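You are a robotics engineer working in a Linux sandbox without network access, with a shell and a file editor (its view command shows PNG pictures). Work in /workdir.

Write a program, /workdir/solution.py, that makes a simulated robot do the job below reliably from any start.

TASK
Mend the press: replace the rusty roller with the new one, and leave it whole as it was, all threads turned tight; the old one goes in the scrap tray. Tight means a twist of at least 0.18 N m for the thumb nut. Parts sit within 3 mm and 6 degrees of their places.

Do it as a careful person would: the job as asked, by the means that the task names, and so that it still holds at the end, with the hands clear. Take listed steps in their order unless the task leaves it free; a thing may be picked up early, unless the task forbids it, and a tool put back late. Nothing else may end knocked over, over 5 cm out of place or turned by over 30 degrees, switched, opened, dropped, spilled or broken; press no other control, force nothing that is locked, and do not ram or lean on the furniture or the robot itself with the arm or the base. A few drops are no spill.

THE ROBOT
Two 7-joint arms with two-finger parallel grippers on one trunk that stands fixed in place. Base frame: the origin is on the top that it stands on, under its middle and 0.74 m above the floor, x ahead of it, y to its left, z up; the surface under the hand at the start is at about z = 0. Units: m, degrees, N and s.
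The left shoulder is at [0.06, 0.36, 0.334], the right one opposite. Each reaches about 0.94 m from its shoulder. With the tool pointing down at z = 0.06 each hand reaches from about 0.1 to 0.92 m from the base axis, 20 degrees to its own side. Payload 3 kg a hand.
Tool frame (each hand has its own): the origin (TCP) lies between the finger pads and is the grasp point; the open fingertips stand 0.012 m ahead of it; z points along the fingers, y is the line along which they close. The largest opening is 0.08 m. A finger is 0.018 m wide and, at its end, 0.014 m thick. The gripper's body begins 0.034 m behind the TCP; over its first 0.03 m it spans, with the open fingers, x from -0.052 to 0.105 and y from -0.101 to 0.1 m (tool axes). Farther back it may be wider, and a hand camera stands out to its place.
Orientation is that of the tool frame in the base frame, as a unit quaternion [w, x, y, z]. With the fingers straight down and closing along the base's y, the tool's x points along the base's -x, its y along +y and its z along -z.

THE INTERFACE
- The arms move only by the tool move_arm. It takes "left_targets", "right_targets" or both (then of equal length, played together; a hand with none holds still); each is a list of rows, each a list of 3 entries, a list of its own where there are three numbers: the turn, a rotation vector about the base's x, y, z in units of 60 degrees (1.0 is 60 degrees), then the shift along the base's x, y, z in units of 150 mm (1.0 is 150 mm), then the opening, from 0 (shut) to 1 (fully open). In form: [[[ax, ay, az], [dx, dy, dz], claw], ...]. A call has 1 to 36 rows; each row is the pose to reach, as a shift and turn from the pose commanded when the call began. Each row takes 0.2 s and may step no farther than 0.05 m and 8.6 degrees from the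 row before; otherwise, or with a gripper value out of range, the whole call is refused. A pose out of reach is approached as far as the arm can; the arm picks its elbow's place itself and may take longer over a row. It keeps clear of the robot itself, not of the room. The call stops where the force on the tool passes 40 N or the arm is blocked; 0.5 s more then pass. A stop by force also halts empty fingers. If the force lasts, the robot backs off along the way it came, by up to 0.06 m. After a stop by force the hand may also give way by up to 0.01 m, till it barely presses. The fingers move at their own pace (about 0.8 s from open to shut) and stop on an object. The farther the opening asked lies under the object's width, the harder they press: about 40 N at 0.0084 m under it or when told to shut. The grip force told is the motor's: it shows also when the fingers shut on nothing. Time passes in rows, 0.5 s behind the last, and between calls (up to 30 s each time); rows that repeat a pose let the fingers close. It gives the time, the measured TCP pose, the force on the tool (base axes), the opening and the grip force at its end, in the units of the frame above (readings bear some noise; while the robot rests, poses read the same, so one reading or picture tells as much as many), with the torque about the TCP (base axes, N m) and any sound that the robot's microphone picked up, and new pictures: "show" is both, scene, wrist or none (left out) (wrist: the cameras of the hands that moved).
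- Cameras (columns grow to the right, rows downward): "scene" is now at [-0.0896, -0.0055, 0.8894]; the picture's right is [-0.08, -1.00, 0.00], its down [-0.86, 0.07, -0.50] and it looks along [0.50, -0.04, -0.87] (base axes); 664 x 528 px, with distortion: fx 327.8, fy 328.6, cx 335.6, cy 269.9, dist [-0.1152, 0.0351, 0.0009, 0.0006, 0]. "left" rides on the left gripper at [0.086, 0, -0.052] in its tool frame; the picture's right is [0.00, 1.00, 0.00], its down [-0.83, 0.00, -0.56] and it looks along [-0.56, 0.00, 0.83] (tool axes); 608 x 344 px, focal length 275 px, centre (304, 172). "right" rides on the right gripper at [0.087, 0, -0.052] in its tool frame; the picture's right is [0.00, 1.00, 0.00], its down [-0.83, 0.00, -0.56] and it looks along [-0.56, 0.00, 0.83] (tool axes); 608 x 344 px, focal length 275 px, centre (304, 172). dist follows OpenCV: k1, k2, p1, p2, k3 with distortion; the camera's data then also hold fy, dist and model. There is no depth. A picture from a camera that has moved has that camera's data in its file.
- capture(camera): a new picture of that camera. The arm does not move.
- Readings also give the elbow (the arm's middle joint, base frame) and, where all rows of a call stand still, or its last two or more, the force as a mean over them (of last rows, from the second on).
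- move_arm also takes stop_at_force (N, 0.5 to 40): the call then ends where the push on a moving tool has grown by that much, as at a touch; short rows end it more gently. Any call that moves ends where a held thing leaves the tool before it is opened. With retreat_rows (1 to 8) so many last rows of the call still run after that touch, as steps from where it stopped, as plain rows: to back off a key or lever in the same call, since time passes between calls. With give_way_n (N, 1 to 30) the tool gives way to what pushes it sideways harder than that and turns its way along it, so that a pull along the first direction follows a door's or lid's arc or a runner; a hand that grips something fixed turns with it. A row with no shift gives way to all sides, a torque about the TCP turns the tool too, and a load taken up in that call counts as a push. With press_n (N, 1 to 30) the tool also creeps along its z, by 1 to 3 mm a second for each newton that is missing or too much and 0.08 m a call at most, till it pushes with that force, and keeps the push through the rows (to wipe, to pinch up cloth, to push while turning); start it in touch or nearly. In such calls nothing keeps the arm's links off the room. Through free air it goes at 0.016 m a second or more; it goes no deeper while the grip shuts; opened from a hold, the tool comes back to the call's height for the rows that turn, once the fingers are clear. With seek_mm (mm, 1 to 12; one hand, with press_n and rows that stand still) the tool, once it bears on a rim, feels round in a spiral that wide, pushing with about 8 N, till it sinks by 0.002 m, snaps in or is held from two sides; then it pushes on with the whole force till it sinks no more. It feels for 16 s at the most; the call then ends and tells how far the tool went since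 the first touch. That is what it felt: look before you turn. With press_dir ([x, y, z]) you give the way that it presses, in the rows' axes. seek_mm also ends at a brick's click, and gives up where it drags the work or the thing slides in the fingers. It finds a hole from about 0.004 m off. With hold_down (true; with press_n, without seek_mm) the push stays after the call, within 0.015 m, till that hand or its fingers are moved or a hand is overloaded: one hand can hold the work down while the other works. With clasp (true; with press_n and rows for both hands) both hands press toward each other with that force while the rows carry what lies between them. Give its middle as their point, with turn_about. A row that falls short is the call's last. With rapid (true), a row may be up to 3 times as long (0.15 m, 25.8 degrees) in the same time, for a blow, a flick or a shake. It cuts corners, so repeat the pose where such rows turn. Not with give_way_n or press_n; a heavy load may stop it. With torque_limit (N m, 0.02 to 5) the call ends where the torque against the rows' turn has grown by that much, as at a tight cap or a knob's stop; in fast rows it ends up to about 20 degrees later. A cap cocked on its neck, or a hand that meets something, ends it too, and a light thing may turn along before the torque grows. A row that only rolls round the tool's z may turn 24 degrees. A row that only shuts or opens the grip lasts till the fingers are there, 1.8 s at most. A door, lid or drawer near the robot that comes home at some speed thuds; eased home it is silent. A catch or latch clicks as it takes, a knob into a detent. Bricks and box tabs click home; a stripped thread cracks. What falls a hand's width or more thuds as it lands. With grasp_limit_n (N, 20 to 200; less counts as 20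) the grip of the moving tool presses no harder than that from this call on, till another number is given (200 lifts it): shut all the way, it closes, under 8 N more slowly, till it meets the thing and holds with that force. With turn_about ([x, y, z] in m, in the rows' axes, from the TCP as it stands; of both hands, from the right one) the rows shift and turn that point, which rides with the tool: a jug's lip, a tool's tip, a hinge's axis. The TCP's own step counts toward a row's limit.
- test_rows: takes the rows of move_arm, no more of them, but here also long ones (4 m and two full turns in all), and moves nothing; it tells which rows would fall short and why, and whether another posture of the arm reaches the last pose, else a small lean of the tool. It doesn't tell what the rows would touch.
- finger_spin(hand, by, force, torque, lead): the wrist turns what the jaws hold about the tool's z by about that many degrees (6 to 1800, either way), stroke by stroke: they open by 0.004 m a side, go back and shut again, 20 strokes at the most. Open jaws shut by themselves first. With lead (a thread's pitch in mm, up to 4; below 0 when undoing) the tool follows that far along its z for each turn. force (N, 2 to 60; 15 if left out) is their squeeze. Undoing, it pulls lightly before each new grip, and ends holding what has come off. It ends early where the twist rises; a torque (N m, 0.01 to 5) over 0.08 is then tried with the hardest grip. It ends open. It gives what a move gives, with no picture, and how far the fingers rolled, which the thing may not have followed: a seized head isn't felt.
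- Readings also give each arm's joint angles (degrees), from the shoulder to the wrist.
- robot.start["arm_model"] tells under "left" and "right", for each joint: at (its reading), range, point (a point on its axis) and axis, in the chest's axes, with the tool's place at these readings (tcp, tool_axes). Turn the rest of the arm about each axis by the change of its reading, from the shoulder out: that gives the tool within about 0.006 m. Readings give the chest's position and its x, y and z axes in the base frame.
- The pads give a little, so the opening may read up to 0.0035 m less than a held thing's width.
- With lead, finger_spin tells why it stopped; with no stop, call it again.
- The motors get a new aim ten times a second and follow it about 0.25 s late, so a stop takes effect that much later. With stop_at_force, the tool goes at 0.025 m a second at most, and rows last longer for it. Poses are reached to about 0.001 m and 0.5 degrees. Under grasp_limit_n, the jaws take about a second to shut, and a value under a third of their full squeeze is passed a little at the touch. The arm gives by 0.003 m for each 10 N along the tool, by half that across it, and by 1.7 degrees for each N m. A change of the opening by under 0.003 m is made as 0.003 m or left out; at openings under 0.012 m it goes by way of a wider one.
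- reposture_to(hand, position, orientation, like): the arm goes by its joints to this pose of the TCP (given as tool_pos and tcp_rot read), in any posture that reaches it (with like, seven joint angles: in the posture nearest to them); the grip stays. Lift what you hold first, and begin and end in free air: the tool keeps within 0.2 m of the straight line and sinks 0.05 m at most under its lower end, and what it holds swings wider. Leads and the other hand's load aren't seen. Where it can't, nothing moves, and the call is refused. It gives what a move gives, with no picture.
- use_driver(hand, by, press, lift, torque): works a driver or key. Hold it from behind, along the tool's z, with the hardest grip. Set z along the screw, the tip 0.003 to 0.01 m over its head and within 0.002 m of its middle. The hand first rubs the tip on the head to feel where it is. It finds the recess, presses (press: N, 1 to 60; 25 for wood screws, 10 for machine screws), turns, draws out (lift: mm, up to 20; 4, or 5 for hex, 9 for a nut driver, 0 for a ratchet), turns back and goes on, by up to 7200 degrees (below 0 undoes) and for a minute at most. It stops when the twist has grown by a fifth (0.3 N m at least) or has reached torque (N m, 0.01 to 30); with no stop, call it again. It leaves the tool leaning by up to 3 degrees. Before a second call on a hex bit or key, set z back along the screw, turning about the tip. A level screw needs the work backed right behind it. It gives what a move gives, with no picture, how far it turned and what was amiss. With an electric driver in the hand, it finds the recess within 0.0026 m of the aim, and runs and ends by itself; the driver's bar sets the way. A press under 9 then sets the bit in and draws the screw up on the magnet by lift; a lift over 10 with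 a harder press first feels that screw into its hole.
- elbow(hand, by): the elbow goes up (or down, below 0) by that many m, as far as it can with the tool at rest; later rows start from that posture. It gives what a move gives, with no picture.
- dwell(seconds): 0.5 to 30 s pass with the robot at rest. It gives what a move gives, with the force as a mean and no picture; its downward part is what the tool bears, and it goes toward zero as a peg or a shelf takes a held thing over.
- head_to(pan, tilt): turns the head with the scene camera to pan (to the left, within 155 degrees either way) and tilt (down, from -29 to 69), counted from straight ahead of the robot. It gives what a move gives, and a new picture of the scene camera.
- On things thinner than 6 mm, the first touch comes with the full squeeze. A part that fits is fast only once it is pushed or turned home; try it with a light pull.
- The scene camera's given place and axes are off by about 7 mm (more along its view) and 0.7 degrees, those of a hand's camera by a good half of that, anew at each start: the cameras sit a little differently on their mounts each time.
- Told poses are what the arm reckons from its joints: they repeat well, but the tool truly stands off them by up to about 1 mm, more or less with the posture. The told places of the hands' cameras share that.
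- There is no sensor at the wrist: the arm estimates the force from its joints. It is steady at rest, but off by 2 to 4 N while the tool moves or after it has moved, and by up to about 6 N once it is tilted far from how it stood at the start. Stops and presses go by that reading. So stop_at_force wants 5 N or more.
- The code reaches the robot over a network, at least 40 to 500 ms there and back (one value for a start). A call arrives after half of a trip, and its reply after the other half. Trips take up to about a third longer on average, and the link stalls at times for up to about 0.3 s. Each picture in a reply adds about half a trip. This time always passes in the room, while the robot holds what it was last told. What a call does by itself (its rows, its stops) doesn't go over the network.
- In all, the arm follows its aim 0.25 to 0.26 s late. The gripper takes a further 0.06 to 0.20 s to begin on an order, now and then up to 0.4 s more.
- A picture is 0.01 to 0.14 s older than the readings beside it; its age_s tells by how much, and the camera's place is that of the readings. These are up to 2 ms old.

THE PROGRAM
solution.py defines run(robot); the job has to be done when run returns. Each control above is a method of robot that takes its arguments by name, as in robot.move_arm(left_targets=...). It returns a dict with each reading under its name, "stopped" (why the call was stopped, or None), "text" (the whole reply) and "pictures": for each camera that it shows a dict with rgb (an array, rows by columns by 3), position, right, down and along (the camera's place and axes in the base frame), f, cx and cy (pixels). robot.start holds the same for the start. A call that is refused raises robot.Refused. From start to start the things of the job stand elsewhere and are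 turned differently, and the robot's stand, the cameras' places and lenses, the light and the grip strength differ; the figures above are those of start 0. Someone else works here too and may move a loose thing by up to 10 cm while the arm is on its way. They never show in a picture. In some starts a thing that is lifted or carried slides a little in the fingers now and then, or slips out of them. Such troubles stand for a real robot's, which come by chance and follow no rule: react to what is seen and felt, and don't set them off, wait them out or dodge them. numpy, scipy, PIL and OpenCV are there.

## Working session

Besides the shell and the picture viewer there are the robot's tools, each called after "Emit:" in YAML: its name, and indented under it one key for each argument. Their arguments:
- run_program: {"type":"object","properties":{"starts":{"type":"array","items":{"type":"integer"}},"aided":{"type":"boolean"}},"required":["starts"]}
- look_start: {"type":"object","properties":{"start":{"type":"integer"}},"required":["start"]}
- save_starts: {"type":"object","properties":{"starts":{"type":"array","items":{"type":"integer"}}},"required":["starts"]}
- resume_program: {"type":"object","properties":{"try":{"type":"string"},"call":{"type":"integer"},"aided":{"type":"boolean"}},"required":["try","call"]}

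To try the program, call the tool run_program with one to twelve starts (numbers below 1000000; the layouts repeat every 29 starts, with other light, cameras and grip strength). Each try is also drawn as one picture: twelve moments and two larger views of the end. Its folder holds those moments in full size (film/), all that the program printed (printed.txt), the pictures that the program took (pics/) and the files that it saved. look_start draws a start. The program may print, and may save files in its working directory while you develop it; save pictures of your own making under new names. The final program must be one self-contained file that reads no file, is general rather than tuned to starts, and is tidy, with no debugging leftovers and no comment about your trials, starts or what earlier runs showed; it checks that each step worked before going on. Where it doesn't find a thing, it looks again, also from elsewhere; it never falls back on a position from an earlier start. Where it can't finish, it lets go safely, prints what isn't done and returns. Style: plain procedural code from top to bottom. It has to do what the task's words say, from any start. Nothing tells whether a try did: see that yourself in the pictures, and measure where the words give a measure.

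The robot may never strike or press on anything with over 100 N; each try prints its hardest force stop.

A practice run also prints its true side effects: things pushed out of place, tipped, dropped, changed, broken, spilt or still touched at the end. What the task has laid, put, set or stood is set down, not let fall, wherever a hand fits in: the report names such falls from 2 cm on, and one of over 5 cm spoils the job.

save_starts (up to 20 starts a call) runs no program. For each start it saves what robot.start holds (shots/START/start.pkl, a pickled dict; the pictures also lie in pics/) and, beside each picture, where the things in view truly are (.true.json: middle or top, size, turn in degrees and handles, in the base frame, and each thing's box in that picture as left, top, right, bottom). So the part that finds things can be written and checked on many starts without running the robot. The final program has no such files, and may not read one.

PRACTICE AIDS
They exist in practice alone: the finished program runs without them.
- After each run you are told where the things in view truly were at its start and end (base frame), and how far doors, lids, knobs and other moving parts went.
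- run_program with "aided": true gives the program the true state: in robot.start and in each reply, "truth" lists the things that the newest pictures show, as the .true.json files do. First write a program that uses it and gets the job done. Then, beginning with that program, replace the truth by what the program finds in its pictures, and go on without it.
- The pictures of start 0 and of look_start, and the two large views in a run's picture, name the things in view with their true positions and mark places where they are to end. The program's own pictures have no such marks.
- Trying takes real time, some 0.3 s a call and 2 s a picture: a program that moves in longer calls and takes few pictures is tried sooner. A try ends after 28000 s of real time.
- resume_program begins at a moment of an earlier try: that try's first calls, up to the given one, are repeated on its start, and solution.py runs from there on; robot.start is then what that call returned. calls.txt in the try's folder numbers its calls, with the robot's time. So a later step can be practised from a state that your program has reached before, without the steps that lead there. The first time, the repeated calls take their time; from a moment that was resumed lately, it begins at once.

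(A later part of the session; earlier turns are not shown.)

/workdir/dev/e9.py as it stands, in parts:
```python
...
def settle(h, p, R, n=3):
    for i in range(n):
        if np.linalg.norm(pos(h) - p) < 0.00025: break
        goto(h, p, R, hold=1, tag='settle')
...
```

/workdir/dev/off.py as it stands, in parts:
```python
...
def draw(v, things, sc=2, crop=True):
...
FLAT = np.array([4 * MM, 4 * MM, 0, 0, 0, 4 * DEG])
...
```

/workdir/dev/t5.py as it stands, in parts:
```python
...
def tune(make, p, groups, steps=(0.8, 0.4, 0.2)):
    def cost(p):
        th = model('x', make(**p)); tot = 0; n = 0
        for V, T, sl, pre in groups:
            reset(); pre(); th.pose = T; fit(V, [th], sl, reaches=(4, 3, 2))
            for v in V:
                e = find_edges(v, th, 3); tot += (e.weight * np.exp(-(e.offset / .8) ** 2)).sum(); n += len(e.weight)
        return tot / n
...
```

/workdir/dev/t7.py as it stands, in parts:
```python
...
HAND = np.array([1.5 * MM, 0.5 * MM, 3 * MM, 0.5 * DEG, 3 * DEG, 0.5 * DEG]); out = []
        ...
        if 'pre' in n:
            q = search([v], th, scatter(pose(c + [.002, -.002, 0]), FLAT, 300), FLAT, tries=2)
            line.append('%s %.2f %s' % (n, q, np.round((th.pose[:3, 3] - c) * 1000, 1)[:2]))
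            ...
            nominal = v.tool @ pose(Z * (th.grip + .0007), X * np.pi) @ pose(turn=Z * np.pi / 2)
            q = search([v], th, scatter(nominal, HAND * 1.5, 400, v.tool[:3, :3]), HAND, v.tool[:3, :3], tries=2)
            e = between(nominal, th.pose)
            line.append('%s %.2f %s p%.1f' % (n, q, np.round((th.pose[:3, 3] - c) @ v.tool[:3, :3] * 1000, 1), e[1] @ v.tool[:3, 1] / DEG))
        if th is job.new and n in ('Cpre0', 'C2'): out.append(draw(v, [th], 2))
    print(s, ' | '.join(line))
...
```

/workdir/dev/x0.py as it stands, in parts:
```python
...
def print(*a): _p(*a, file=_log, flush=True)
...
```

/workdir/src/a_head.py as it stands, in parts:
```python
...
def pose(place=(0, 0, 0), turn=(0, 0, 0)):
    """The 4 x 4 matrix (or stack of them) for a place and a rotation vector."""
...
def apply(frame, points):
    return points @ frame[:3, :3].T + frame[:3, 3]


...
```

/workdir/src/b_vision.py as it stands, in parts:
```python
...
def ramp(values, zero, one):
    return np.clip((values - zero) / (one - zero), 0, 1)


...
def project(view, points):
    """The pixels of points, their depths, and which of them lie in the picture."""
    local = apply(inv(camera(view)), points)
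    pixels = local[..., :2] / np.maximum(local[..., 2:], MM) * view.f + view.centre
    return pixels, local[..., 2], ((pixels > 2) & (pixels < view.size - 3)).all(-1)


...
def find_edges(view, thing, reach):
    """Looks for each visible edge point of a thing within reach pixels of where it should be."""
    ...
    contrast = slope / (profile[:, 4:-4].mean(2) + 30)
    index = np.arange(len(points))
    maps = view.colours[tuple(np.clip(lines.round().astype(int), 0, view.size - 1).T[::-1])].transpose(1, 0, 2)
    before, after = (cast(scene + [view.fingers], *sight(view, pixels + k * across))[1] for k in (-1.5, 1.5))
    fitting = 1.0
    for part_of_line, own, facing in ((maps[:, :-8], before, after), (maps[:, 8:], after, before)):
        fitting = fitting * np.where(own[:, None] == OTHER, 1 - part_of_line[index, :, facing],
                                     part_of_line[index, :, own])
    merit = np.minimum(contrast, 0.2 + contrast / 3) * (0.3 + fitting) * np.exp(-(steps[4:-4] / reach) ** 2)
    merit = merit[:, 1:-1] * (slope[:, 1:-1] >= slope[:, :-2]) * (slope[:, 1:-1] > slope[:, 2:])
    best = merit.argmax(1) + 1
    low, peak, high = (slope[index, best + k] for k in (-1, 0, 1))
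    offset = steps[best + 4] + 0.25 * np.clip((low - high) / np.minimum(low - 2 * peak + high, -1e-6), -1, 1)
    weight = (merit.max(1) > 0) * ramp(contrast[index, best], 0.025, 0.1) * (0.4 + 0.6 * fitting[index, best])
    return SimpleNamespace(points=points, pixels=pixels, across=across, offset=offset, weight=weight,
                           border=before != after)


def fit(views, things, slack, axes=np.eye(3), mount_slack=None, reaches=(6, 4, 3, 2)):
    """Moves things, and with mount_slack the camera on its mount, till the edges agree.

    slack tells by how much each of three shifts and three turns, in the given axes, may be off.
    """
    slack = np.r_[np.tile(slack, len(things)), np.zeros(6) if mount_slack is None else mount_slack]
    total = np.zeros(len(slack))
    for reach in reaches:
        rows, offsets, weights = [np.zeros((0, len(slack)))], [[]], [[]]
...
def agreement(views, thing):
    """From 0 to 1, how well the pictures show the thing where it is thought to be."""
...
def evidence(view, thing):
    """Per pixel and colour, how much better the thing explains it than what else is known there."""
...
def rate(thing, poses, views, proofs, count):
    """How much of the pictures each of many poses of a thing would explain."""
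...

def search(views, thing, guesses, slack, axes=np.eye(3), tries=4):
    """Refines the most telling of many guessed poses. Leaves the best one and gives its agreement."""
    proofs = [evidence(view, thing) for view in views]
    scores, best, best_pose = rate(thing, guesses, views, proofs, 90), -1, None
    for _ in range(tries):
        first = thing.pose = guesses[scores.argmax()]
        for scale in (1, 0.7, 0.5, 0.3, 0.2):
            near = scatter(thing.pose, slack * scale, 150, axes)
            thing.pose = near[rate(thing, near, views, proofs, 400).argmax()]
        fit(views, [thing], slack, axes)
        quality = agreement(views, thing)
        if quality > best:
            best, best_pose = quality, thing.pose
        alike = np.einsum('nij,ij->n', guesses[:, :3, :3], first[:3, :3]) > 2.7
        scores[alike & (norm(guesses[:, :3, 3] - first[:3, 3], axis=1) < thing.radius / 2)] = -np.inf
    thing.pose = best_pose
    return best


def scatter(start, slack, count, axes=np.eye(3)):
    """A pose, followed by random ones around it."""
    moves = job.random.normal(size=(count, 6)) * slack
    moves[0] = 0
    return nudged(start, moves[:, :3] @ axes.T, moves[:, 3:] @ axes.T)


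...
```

View /workdir/v/m.png

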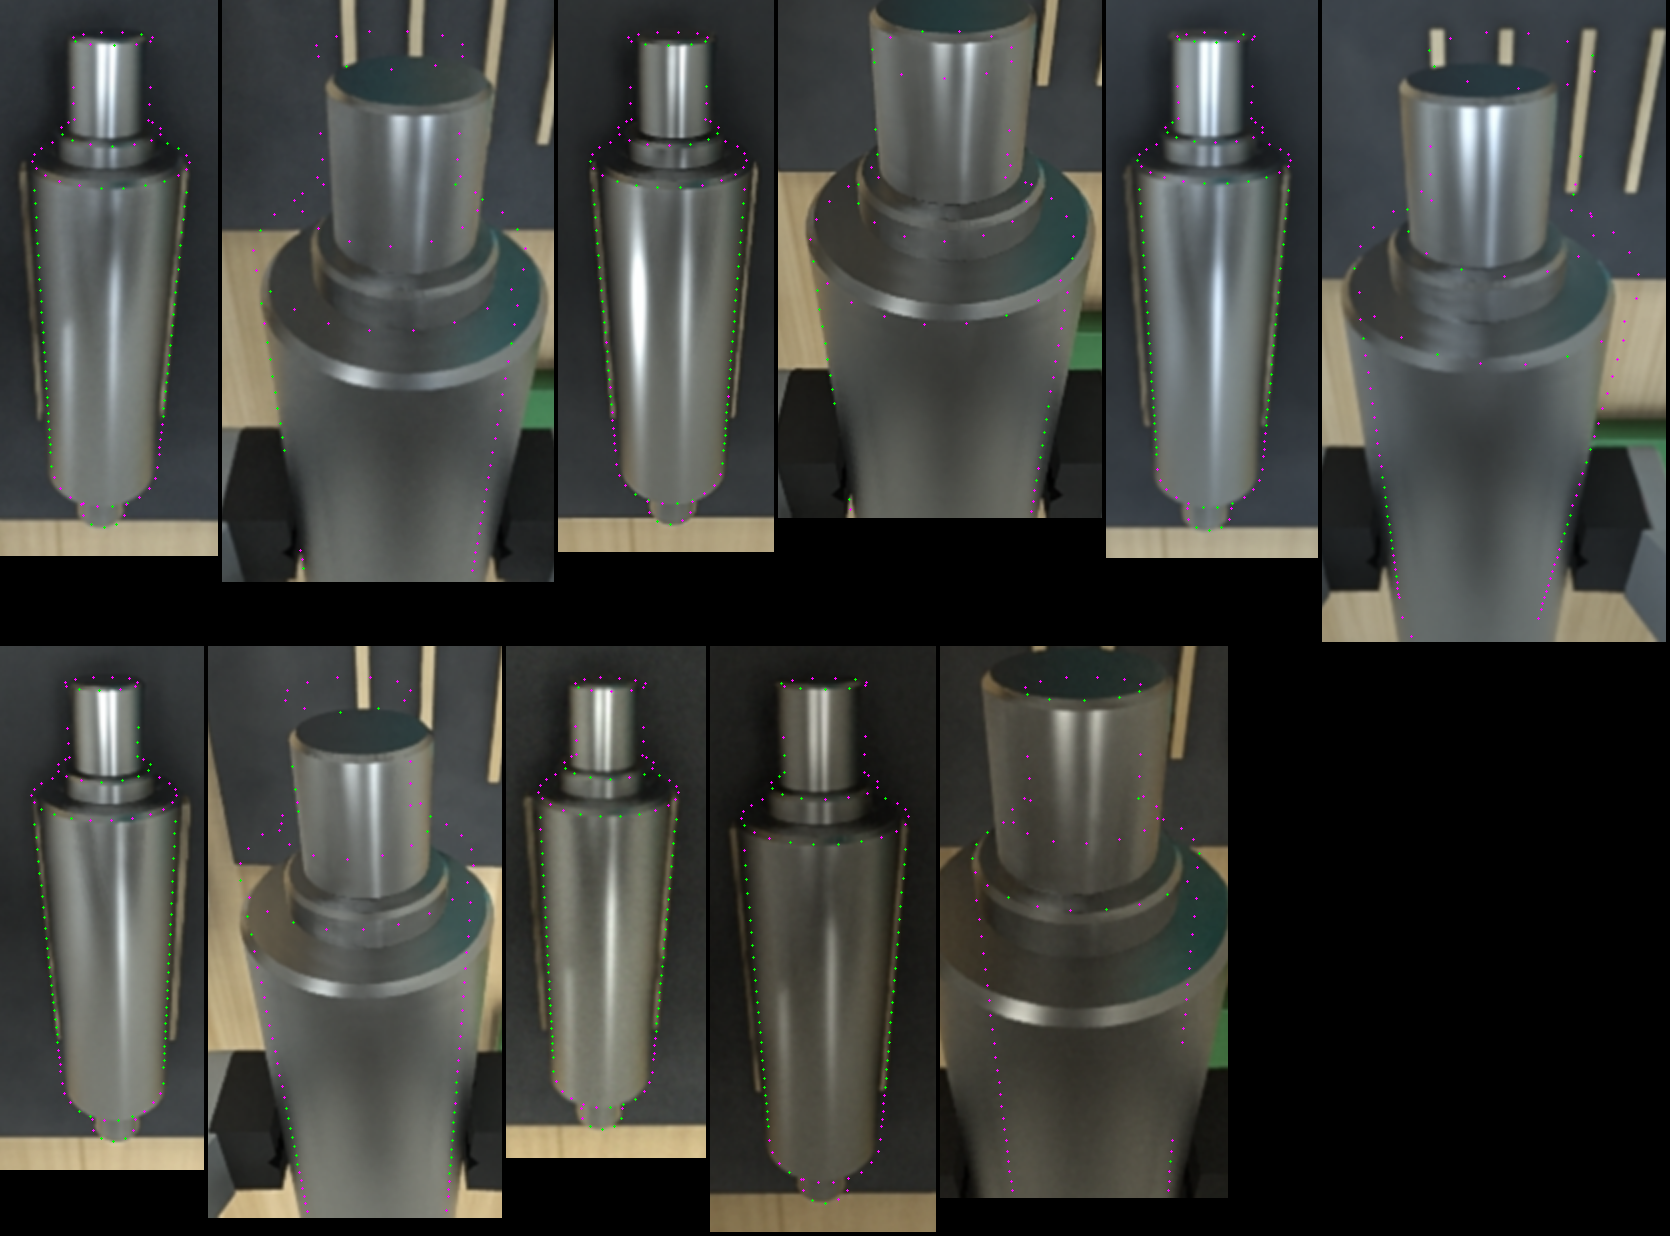

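```bash
cd /workdir && python3 - <<'EOF'
s=open('src/b_vision.py').read()
a=s.index("    merit = np.minimum(contrast"); b=s.index("def fit(")
s=s[:a]+'''    merit = contrast / (contrast + 0.1) * (0.4 + 0.6 * fitting)
    peaks = (slope[:, 1:-1] >= slope[:, :-2]) * (slope[:, 1:-1] > slope[:, 2:])
    best = (merit[:, 1:-1] * peaks * np.exp(-(steps[5:-5] / reach) ** 2)).argmax(1) + 1
    low, peak, high = (slope[index, best + k] for k in (-1, 0, 1))
    offset = steps[best + 4] + 0.25 * np.clip((low - high) / np.minimum(low - 2 * peak + high, -1e-6), -1, 1)
    weight = peaks.any(1) * ramp(contrast[index, best], 0.025, 0.1) * (0.4 + 0.6 * fitting[index, best])
    return SimpleNamespace(points=points, pixels=pixels, across=across, merit=merit, offset=offset,
                           weight=weight, border=before != after)


def vote(views, thing, slack, axes):
    """Moves a thing to that of many poses nearby where its edges meet those in the pictures best."""
    start = thing.pose
    for scale, reach in ((1.2, 30), (0.4, 14), (0.15, 8)):
        poses, votes, count = scatter(thing.pose, slack * scale, 1500, axes), 0, 1
        for view in views:
            edges = find_edges(view, thing, reach)
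            if edges is not None:
                own = apply(inv(thing.pose), edges.points)
                pixels = project(view, own @ poses[:, :3, :3].transpose(0, 2, 1) + poses[:, None, :3, 3])[0]
                steps = (((pixels - edges.pixels) * edges.across).sum(2) + reach) * 2
                merit = cv2.blur(edges.merit, (reach // 4 * 2 - 1, 1))
                votes += merit[np.arange(len(own)), np.clip(steps.round().astype(int), 0, 4 * reach)].sum(1)
                count += len(own)
        turns = Rotation.from_matrix(poses[:, :3, :3] @ start[:3, :3].T).as_rotvec()
        strain = np.c_[(poses[:, :3, 3] - start[:3, 3]) @ axes, turns @ axes] / (slack + 1e-6)
        thing.pose = poses[np.argmax(votes / count - 0.008 * (strain ** 2).sum(1))]


'''+s[b:]
s=s.replace("reaches=(6, 4, 3, 2)","reaches=(4, 3, 2)")
a=s.index("def search("); b=s.index("def scatter")
s=s[:a]+'''def settle(views, thing, slack, axes=np.eye(3)):
    """Refines a pose that is nearly right, and gives its agreement."""
    vote(views, thing, slack, axes)
    fit(views, [thing], slack, axes)
    return agreement(views, thing)


def search(views, thing, guesses, slack, tries=5):
    """Refines the most telling of many guessed poses. Leaves the best one and gives its agreement."""
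    proofs = [evidence(view, thing) for view in views]
    scores, best, best_pose = rate(thing, guesses, views, proofs, 90), -1, None
    for _ in range(tries):
        first = thing.pose = guesses[scores.argmax()]
        for scale in (1.5, 1, 0.5):
            near = scatter(thing.pose, FLAT * scale, 150)
            thing.pose = near[rate(thing, near, views, proofs, 400).argmax()]
        quality = settle(views, thing, slack)
        if quality > best:
            best, best_pose = quality, thing.pose
        alike = np.einsum('nij,ij->n', guesses[:, :3, :3], first[:3, :3]) > 2.7
        scores[alike & (norm(guesses[:, :3, 3] - first[:3, 3], axis=1) < thing.radius / 2)] = -np.inf
    thing.pose = best_pose
    return best


'''+s[b:]
open('src/b_vision.py','w').write(s)
EOF
cd dev && python3 - <<'EOF'
s=open('t7.py').read()
s=s.replace("q = search([v], th, scatter(pose(c + [.002, -.002, 0]), FLAT, 300), FLAT, tries=2)","th.pose = pose(c + [.002, -.002, 0]); q = settle([v], th, FLAT)")
s=s.replace("q = search([v], th, scatter(nominal, HAND * 1.5, 400, v.tool[:3, :3]), HAND, v.tool[:3, :3], tries=2)","th.pose = nominal; q = settle([v], th, HAND, v.tool[:3, :3])")
s=s.replace("if th is job.new and n in ('Cpre0', 'C2'): out.append(draw(v, [th], 2))","if n in ('C2', 'B3'): out.append(draw(v, [th], 1))")
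open('t7.py','w').write(s)
EOF
time python3 t7.py
```

```text
1 Apre0 0.84 [-0.1  0.9] | Cpre0 0.61 [ 0.9 -0.9] | A2 0.83 [-0.5  0.2 -0.6] p0.3 | B3 0.59 [-0.6  0.3 -0.2] p0.1 | C1 0.70 [-0.7  0.4 -2.1] p-0.1 | C2 0.60 [ 0.   0.3 -1.2] p0.0 | C3 0.54 [ 0.3  0.3 -1.1] p0.4
2 Apre0 0.96 [-0.1  1.2] | Cpre0 0.66 [ 1.2 -1.2] | A2 0.79 [-0.5  0.1 -1.3] p0.3 | B3 0.62 [-1.  -0.2 -0.5] p0.7 | C1 0.77 [-0.3 -0.5 -2.1] p-0.4 | C2 0.69 [-0.3  0.6 -1.4] p-0.1 | C3 0.61 [-0.5  0.3 -1.8] p0.1
3 Apre0 0.90 [-0.1  1.9] | Cpre0 0.61 [ 1.  -0.5] | A2 0.88 [-1.9 -0.3 -0.9] p0.1 | B3 0.84 [-1.6  0.6 -1.3] p0.3 | C1 0.65 [-1.  -0.3 -1.1] p-0.0 | C2 0.61 [-0.5 -0.6 -1.1] p0.1 | C3 0.71 [-0.6  0.2 -1. ] p0.2
4 Apre0 0.84 [0.3 0.1] | Cpre0 0.59 [1.2 0. ] | A2 0.85 [-0.4 -0.7 -1.3] p0.2 | B3 0.78 [ 0.3 -0.3 -1.1] p0.8 | C1 0.79 [-0.1 -0.2 -1.9] p0.2 | C2 0.77 [-0.3  0.  -1.4] p0.3 | C3 0.72 [-0.3  0.5 -1.4] p0.7
5 Apre0 0.90 [-0.   1.9] | Cpre0 0.62 [ 1.6 -1.2] | A2 0.78 [-0.4 -0.1 -1.3] p-0.2 | B3 0.72 [-0.3  0.2 -1.1] p0.4 | C1 0.71 [-0.9  0.5 -1.8] p0.4
6 Apre0 0.78 [0.2 0.6] | Cpre0 0.60 [ 0.7 -0.2] | A2 0.81 [-0.3  0.3 -0.3] p0.5 | B3 0.61 [ 0.1  0.3 -0.1] p1.0 | C1 0.74 [ 0.5 -0.8 -0.5] p0.1 | C2 0.51 [-0.4 -0.3 -0.6] p0.4 | C3 0.58 [ 0.8 -0.5  0.1] p1.9
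real	0m4.749s
user	0m4.803s
sys	0m0.119s
```

View /workdir/v/m.png

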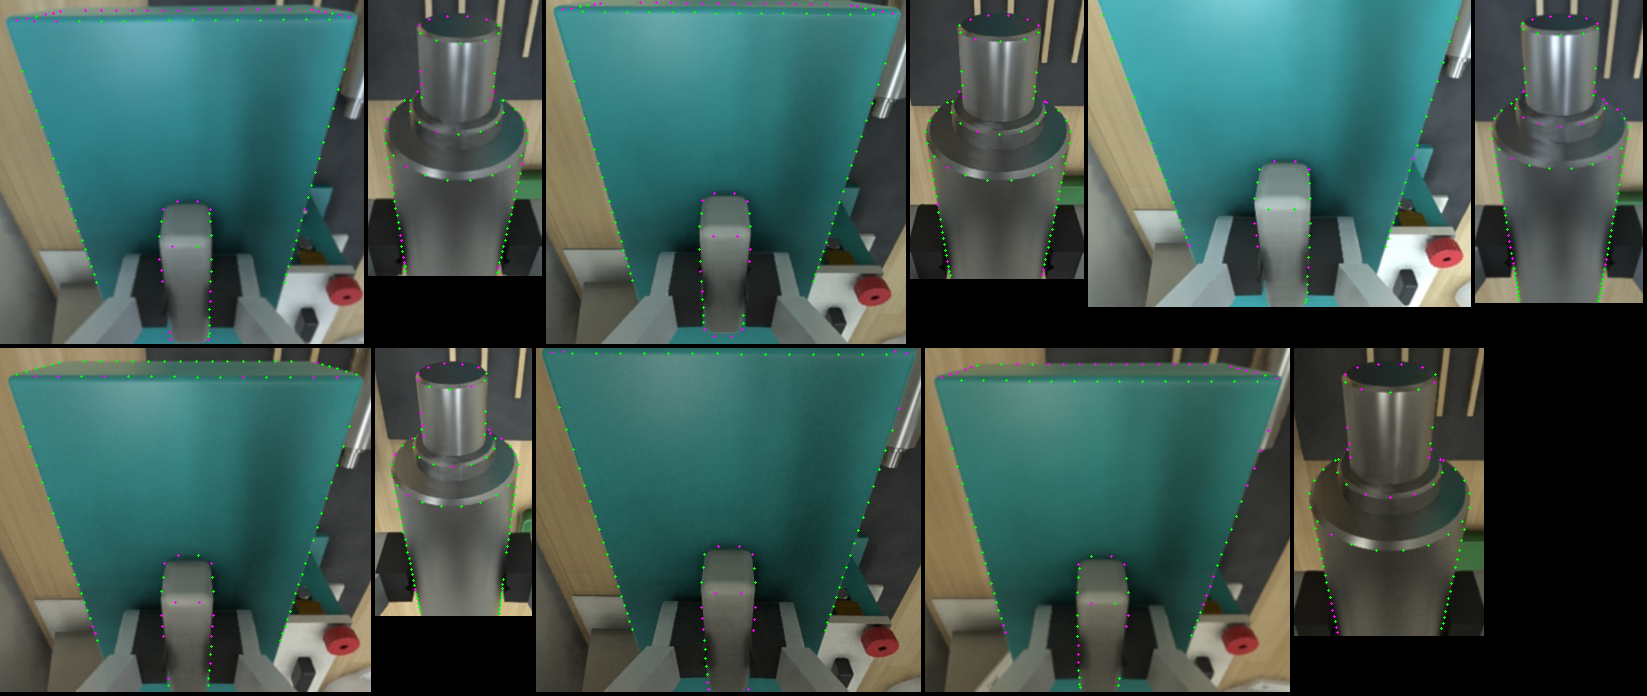

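```bash
cd /workdir; grep -l test_rows dev/*.py; grep -h -i -A3 "fall short\|reaches\|test" runs/00[2-9]_start0/printed.txt | cut -c1-400 | head -20; df -h /workdir | tail -1; ls runs/012_start0/pics | head -5; cat > solution.py <<'EOF'
import os, numpy as np
def run(robot):
    print(os.getcwd(), os.path.exists('/workdir/runs'), os.cpu_count())
    p = robot.start['pictures']['scene']; print({k: v for k, v in p.items() if k != 'rgb'})
    for d in ([-0.3, 0.1, -0.3], [-0.4, 0.05, -0.36], [0.6, 0, 0]):
        r = robot.test_rows(right_targets=[[[0, 0, 1.5], (np.array(d) / 0.15).tolist(), 1]])
        print({k: v for k, v in r.items() if not k.startswith(('left', 'right_', 'chest'))})
    r = robot.test_rows(right_targets=[[[0, 0, 0], [-1, 1, 0], 1], [[0, 0, -2.9], [-1, 1, 0], 1]]); print(r['text'])
EOF
```

```text
/dev/vda        252G  1.8G   80G   3% /
186_right.json
186_right.png
188_right.json
188_right.png
194_right.json
```

Emit:
run_program:
  starts: [0]
  aided: true

```text
start 0: the program ran to its end; ended at 0 s after 4 calls; force stops 0; side effects: none; picture: runs/014_start0/film.png
truly, at the start (base frame, m): new roller middle [0.305, -0.24, 0.025], turned -90.0 degrees; top cover middle [0.355, 0.0, 0.156], turned -90.0 degrees; press scrap top [0.44, 0.23, 0.013], turned -90.0 degrees; leaflet middle [0.618, 0.27, 0.133], turned -90.0 degrees; scrap tray middle [0.44, 0.23, 0.023], turned -90.0 degrees
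truly, at the end (base frame, m): new roller middle [0.305, -0.24, 0.025], turned -90.0 degrees; top cover middle [0.355, 0.0, 0.156], turned -90.0 degrees; press scrap top [0.44, 0.23, 0.013], turned -90.0 degrees; leaflet middle [0.618, 0.27, 0.133], turned -90.0 degrees; scrap tray middle [0.44, 0.23, 0.023], turned -90.0 degrees
e': [0.618, 0.27, 0.133], 'size': [0.42, 0.193, 0.265], 'yaw': -90.0, 'tilt': 0, 'foot_top_z': [0.0, 0.265]}, {'name': 'scrap tray', 'centre': [0.44, 0.23, 0.023], 'size': [0.18, 0.08, 0.028], 'yaw': -90.0, 'tilt': 0, 'foot_top_z': [0.009, 0.037]}], 'pictures': {}}
{'stopped': None, 'text': 'right hand would fall short: row 1 (row 1: joint 4 at its end (1 is at the shoulder); short by 0.143 m and 23.0 degrees; no clear posture reaches the last pose from here)', 'right hand would fall short': 'row 1 (row 1: joint 4 at its end (1 is at the shoulder); short by 0.143 m and 23.0 degrees; no clear posture reaches the last pose from here)', 'truth': [{'name': 'new roller', 'centre': [0.305, -0.24, 0.025], 'size': [0.138, 0.032, 0.032], 'yaw': -90.0, 'tilt': 11, 'foot_top_z': [0.006, 0.044]}, {'name': 'top cover', 'centre': [0.355, 0.0, 0.156], 'size': [0.155, 0.075, 0.05], 'yaw': -90.0, 'tilt': 0, 'foot_top_z': [0.131, 0.181]}, {'name': 'press scrap', 'top': [0.44, 0.23, 0.013], 'size': [0.174, 0.074], 'yaw': -90.0}, {'name': 'leaflet', 'centre': [0.618, 0.27, 0.133], 'size': [0.42, 0.193, 0.265], 'yaw': -90.0, 'tilt': 0, 'foot_top_z': [0.0, 0.265]}, {'name': 'scrap tray', 'centre': [0.44, 0.23, 0.023], 'size': [0.18, 0.08, 0.028], 'yaw': -90.0, 'tilt': 0, 'foot_top_z': [0.009, 0.037]}], 'pictures': {}}
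{'stopped': None, 'text': 'right hand would fall short: row 1 (row 1: the arm is stretched; short by 0.39 m and 58.0 degrees; no clear posture reaches the last pose from here)', 'right hand would fall short': 'row 1 (row 1: the arm is stretched; short by 0.39 m and 58.0 degrees; no clear posture reaches the last pose from here)', 'truth': [{'name': 'new roller', 'centre': [0.305, -0.24, 0.025], 'size': [0.138, 0.032, 0.032], 'yaw': -90.0, 'tilt': 11, 'foot_top_z': [0.006, 0.044]}, {'name': 'top cover', 'centre': [0.355, 0.0, 0.156], 'size': [0.155, 0.075, 0.05], 'yaw': -90.0, 'tilt': 0, 'foot_top_z': [0.131, 0.181]}, {'name': 'press scrap', 'top': [0.44, 0.23, 0.013], 'size': [0.174, 0.074], 'yaw': -90.0}, {'name': 'leaflet', 'centre': [0.618, 0.27, 0.133], 'size': [0.42, 0.193, 0.265], 'yaw': -90.0, 'tilt': 0, 'foot_top_z': [0.0, 0.265]}, {'name': 'scrap tray', 'centre': [0.44, 0.23, 0.023], 'size': [0.18, 0.08, 0.028], 'yaw': -90.0, 'tilt': 0, 'foot_top_z': [0.009, 0.037]}], 'pictures': {}}
right hand would fall short: row 2 (row 2: joint 2, 7 at its end (1 is at the shoulder); short by 0.002 m and 19.0 degrees; another posture of the arm reaches the last pose)
```

```bash
cd /workdir; ls; ls src dev runs; cat src/a_head.py
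```

```text
dev
pics
runs
shots
solution.py
src
start0
v
dev:
e1.py
e10.py
e11.py
e2.py
e3.py
e4.py
e5.py
e6.py
e7.py
e8.py
e9.py
g1.py
g2.py
g3.py
geo.py
lib0.py
mont.py
mounts.pkl
off.py
p.pkl
p2.pkl
p3.pkl
t1.py
t2.py
t3.py
t4.py
t5.py
t6.py
t7.py
x0.py

runs:
002_start0
003_start0
004_start0
005_start0
006_start0
007_start0
008_start0
009_start0
010_start1
010_start2
010_start3
010_start4
010_start5
010_start6
011_start0
012_start0
013_start0
014_start0

src:
a_head.py
b_vision.py
"""Mend the die press: take it apart, change the roller, and put it together again.

Every thing is modelled by boxes and rods. The hand cameras find a thing by its colours and fit
its edges; the arms take it, carry it, feel it into its seat and look whether it sits there.
Lengths are in metres and angles in radians, except where a name or a comment says otherwise.
"""
from types import SimpleNamespace

import cv2
import numpy as np
from scipy.spatial.transform import Rotation

MM, DEG = 0.001, np.pi / 180
X, Y, Z = np.eye(3)
TEAL, RED, YELLOW, RUST, WHITE, STEEL, BLACK, OTHER = range(8)
inv, norm = np.linalg.inv, np.linalg.norm
job = SimpleNamespace()


class Setback(Exception):
    """A step did not work, but it can be begun again."""


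class GiveUp(Exception):
    """The job cannot be finished."""


# ---------------------------------------------------------------- geometry

def pose(place=(0, 0, 0), turn=(0, 0, 0)):
    """The 4 x 4 matrix (or stack of them) for a place and a rotation vector."""
    place, turn = np.broadcast_arrays(np.array(place, float), np.array(turn, float))
    out = np.zeros(place.shape[:-1] + (4, 4))
    out[..., :3, :3] = Rotation.from_rotvec(turn.copy()).as_matrix()
    out[..., :3, 3], out[..., 3, 3] = place, 1
    return out


def nudged(start, shift=(0, 0, 0), turn=(0, 0, 0)):
    """A pose shifted, and turned about its own origin, in base axes."""
    out = pose(turn=turn) @ start
    out[..., :3, 3] = start[..., :3, 3] + shift
    return out


def apply(frame, points):
    return points @ frame[:3, :3].T + frame[:3, 3]


def between(first, second):
    """The shift and the rotation vector that lead from one pose to another."""
    turn = Rotation.from_matrix(second[:3, :3] @ first[:3, :3].T).as_rotvec()
    return second[:3, 3] - first[:3, 3], turn


def box(colour, x, y, z):
    """A solid from three ranges in millimetres."""
    low, high = np.array([x, y, z], float).T * MM
    return colour, (low + high) / 2, abs(high - low) / 2, None


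def rod(colour, axis, centre, radius, half_length):
    """A cylinder along one of the axes, in millimetres."""
    half = np.where(np.arange(3) == axis, half_length, radius) * MM
    return colour, np.array(centre) * MM, half, axis


def within(solids, points, margin=0.0):
    """Which of the points lie inside the solids, grown by the margin."""
    found = np.zeros(len(points), bool)
    for _, centre, half, axis in solids:
        off = points - centre
        inside = (abs(off) < half + margin).all(1)
        if axis is not None:
            inside &= norm(np.delete(off, axis, 1), axis=1) < half[axis - 1] + margin
        found |= inside
    return found


def cast(things, origins, rays, shrink=0.0):
    """How far along each ray the first solid lies, and its colour."""
    origins, rays = np.broadcast_arrays(origins, rays)
    depth, colours = np.full(len(rays), np.inf), np.full(len(rays), OTHER)
    lengths = norm(rays, axis=1)
    for thing in things:
        aside = norm(np.cross(apply(thing.pose, thing.middle) - origins, rays), axis=1)
        near = np.flatnonzero(aside < thing.radius * lengths)
        start, ray = apply(inv(thing.pose), origins[near]), rays[near] @ thing.pose[:3, :3] + 1e-12
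        for colour, centre, half, axis in thing.solids:
            half, off = half - shrink, start - centre
            one, two = (-half - off) / ray, (half - off) / ray
            enter, leave = np.minimum(one, two).max(1), np.maximum(one, two).min(1)
            if axis is not None:
                off, flat = np.delete(off, axis, 1), np.delete(ray, axis, 1)
                a, b = (flat * flat).sum(1), (off * flat).sum(1)
                root = b * b - a * ((off * off).sum(1) - half[axis - 1] ** 2)
                enter = np.maximum(enter, (-b - np.sqrt(abs(root))) / a)
                leave = np.where(root > 0, np.minimum(leave, (-b + np.sqrt(abs(root))) / a), -1)
            hit = (leave > enter) & (enter > 0) & (enter < depth[near])
            depth[near[hit]], colours[near[hit]] = enter[hit], colour
    return depth, colours


def spread(half, spacing):
    """Evenly spaced values between -half and half, as a column."""
    count = max(2, int(2 * half / spacing))
    return ((np.arange(count) + 0.5) * 2 / count - 1)[:, None] * half


def creases(solids, spacing):
    """Points on the sharp edges of joined solids, and the edges' directions there."""
    axes, rows = np.eye(3), []
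    for _, centre, half, axis in solids:
        for k in range(3) if axis is None else [axis]:
            u, v, w = axes[k - 2], axes[k - 1], axes[k]
            for a in (-1, 1):
                if axis is None:
                    run = centre + spread(0.9 * half[k], spacing) * w
                    rows += [np.broadcast_arrays(run + (a * u + b * v) * half, w, a * u, b * v)
                             for b in (-1, 1)]
                else:
                    angle = spread(np.pi, min(0.8, spacing / half[k - 1]))
                    out = np.cos(angle) * u + np.sin(angle) * v
                    rows += [np.broadcast_arrays(centre + (out + a * w) * half, np.cross(w, out), out, a * w)]
    points, along, one, two = (np.vstack(column) for column in zip(*rows))
    beyond, left, right = (within(solids, points + 0.2 * MM * way) for way in (one + two, one - two, two - one))
    sharp = np.where(beyond, left != right, left == right)
    return points[sharp], along[sharp]


def skin(thing, spacing):
    """Points on a thing as seen from its six sides, the side that each faces, and its colour."""
    rows = []
    for k in range(3):
        first, second = (spread(thing.half[k - i], spacing) * np.eye(3)[k - i] for i in (1, 2))
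        sheet = (first[:, None] + second).reshape(-1, 3) + thing.middle
        for side in (np.eye(3)[k], -np.eye(3)[k]):
            depth, colours = cast([thing], sheet + side, -side)
            hit = depth < np.inf
            rows.append((sheet[hit] + (1 - depth[hit, None]) * side, np.tile(side, (hit.sum(), 1)), colours[hit]))
    columns = [np.concatenate(column) for column in zip(*rows)]
    order = np.random.default_rng(0).permutation(len(columns[0]))
    return [column[order] for column in columns]


def shape(solids, at=np.eye(4)):
    """Solids with a pose and their bounds."""
    low = np.min([centre - half for _, centre, half, _ in solids], 0)
    high = np.max([centre + half for _, centre, half, _ in solids], 0)
    return SimpleNamespace(solids=solids, pose=at, middle=(low + high) / 2, half=(high - low) / 2,
                           radius=norm(high - low) / 2)


def model(name, solids, **traits):
    """A thing that can be looked for. Its pose is None while it is not known where it is."""
    thing = shape(solids)
    thing.creases = creases(solids, 1.2 * MM + thing.radius / 25)
    thing.skin = skin(thing, thing.radius / 8)
    vars(thing).update({'name': name, 'pose': None, 'seated': False, 'round': None, **traits})
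    return thing


# ---------------------------------------------------------------- the things of the job

def press_solids():
    solids = [box(TEAL, (-60, 60), (-74.5, 74.5), (0, 11.5)), rod(STEEL, 1, (0, 0, 56), 15.7, 50)]
    for s in (-1, 1):
        solids += [box(TEAL, (-32, 32), (53 * s, 67 * s), (11.5, 85.5)),
                   box(TEAL, (8, 32), (53 * s, 67 * s), (85.5, 122)),
                   box(TEAL, (-32, -8), (53 * s, 67 * s), (85.5, 122)),
                   box(WHITE, (18 * s, 58 * s), (-53, 53), (68, 71)),
                   rod(STEEL, 2, (20 * s, 60 * s, 133), 3, 11)]
    return solids


def part(name, solids, seat, grip, jaws, width, rim, **traits):
    """A removable part; all in millimetres.

    seat: its place on the press. grip: the height on it where the tool centre goes. jaws: the axis
    along which the fingers close. width: how wide it is there. rim: how far over its seat it can
    first touch the press on its way down.
    """
    return model(name, solids, seat=pose(np.array(seat) * MM), grip=grip * MM, jaws=jaws,
                 width=width * MM, rim=rim * MM, **traits)


def roller(name, colour):
    solids = [rod(colour, 1, (0, 0, 0), 15.9, 46.5), rod(STEEL, 1, (0, 0, 0), 10, 52.3),
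              rod(STEEL, 1, (0, 0, 0), 7.3, 68.8)]
    return part(name, solids, (0, 0, 93), 3, X, 32, 40, round=1)


def make_things():
    cover = [box(TEAL, (-37.5, 37.5), (-77.5, 77.5), (0, 32)), box(WHITE, (-7, 7), (-27.5, 27.5), (32, 50))]
    plate = [box(WHITE, (-32, 32), (-72, 72), (0, 8)), box(BLACK, (-6.5, 6.5), (-18.5, 18.5), (8, 26))]
    nut = [rod(RED, 2, (0, 0, 10), 13.3, 6), rod(STEEL, 2, (0, 0, 2), 7, 2)]
    block = [box(YELLOW, (-7.5, 7.5), (-7.5, 7.5), (0, 22))]
    block += [box(YELLOW, (-12, 12), (7.5 * s, 10.3 * s), (5.5, 22)) for s in (-1, 1)]
    tray = [box(YELLOW, (-40, 40), (-90, 90), (0, 4))]
    tray += [box(YELLOW, (37 * s, 40 * s), (-90, 90), (4, 28)) for s in (-1, 1)]
    tray += [box(YELLOW, (-37, 37), (87 * s, 90 * s), (4, 28)) for s in (-1, 1)]
    crank = [rod(STEEL, 1, (0, -76, 56), 4, 9), box(STEEL, (-6, 6), (-89, -84), (20, 62)),
             rod(WHITE, 1, (0, -105, 26), 7, 14)]
    sides = (('right', -1), ('left', 1))
    job.press, job.tray = model('press', press_solids()), model('scrap tray', tray)
    job.crank = model('crank', crank, seat=pose())
    job.cover = part('cover', cover, (0, 0, 122), 46, X, 14, 25)
    job.plate = part('top plate', plate, (0, 0, 122.5), 21.5, X, 14, 22)
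    job.nuts = [part(f'{side} thumb nut', nut, (20 * s, 60 * s, 130), 15, X, 27, 14, round=2) for side, s in sides]
    job.blocks = [part(f'{side} bearing block', block, (0, 60 * s, 100), 23, Y, 21, 23) for side, s in sides]
    job.old, job.new = roller('rusty roller', RUST), roller('new roller', STEEL)
    job.things = [job.press, job.crank, job.tray, job.cover, job.plate, *job.nuts, *job.blocks, job.old, job.new]


def fingers(tool, gap):
    """The two fingers, as far as they can hide something from the hand's camera."""
    g = gap / 2 / MM
    pads = [box(BLACK, (-11, 11), (g * s, (g + 16) * s), (-40, 13)) for s in (-1, 1)]
    links = [box(WHITE, (-12, 12), ((g + 8) * s, (g + 40) * s), (-50, -4)) for s in (-1, 1)]
    return shape(pads + links, tool)


def known(*besides):
    return [t for t in job.things if t.pose is not None and not any(t is b for b in besides)]
```

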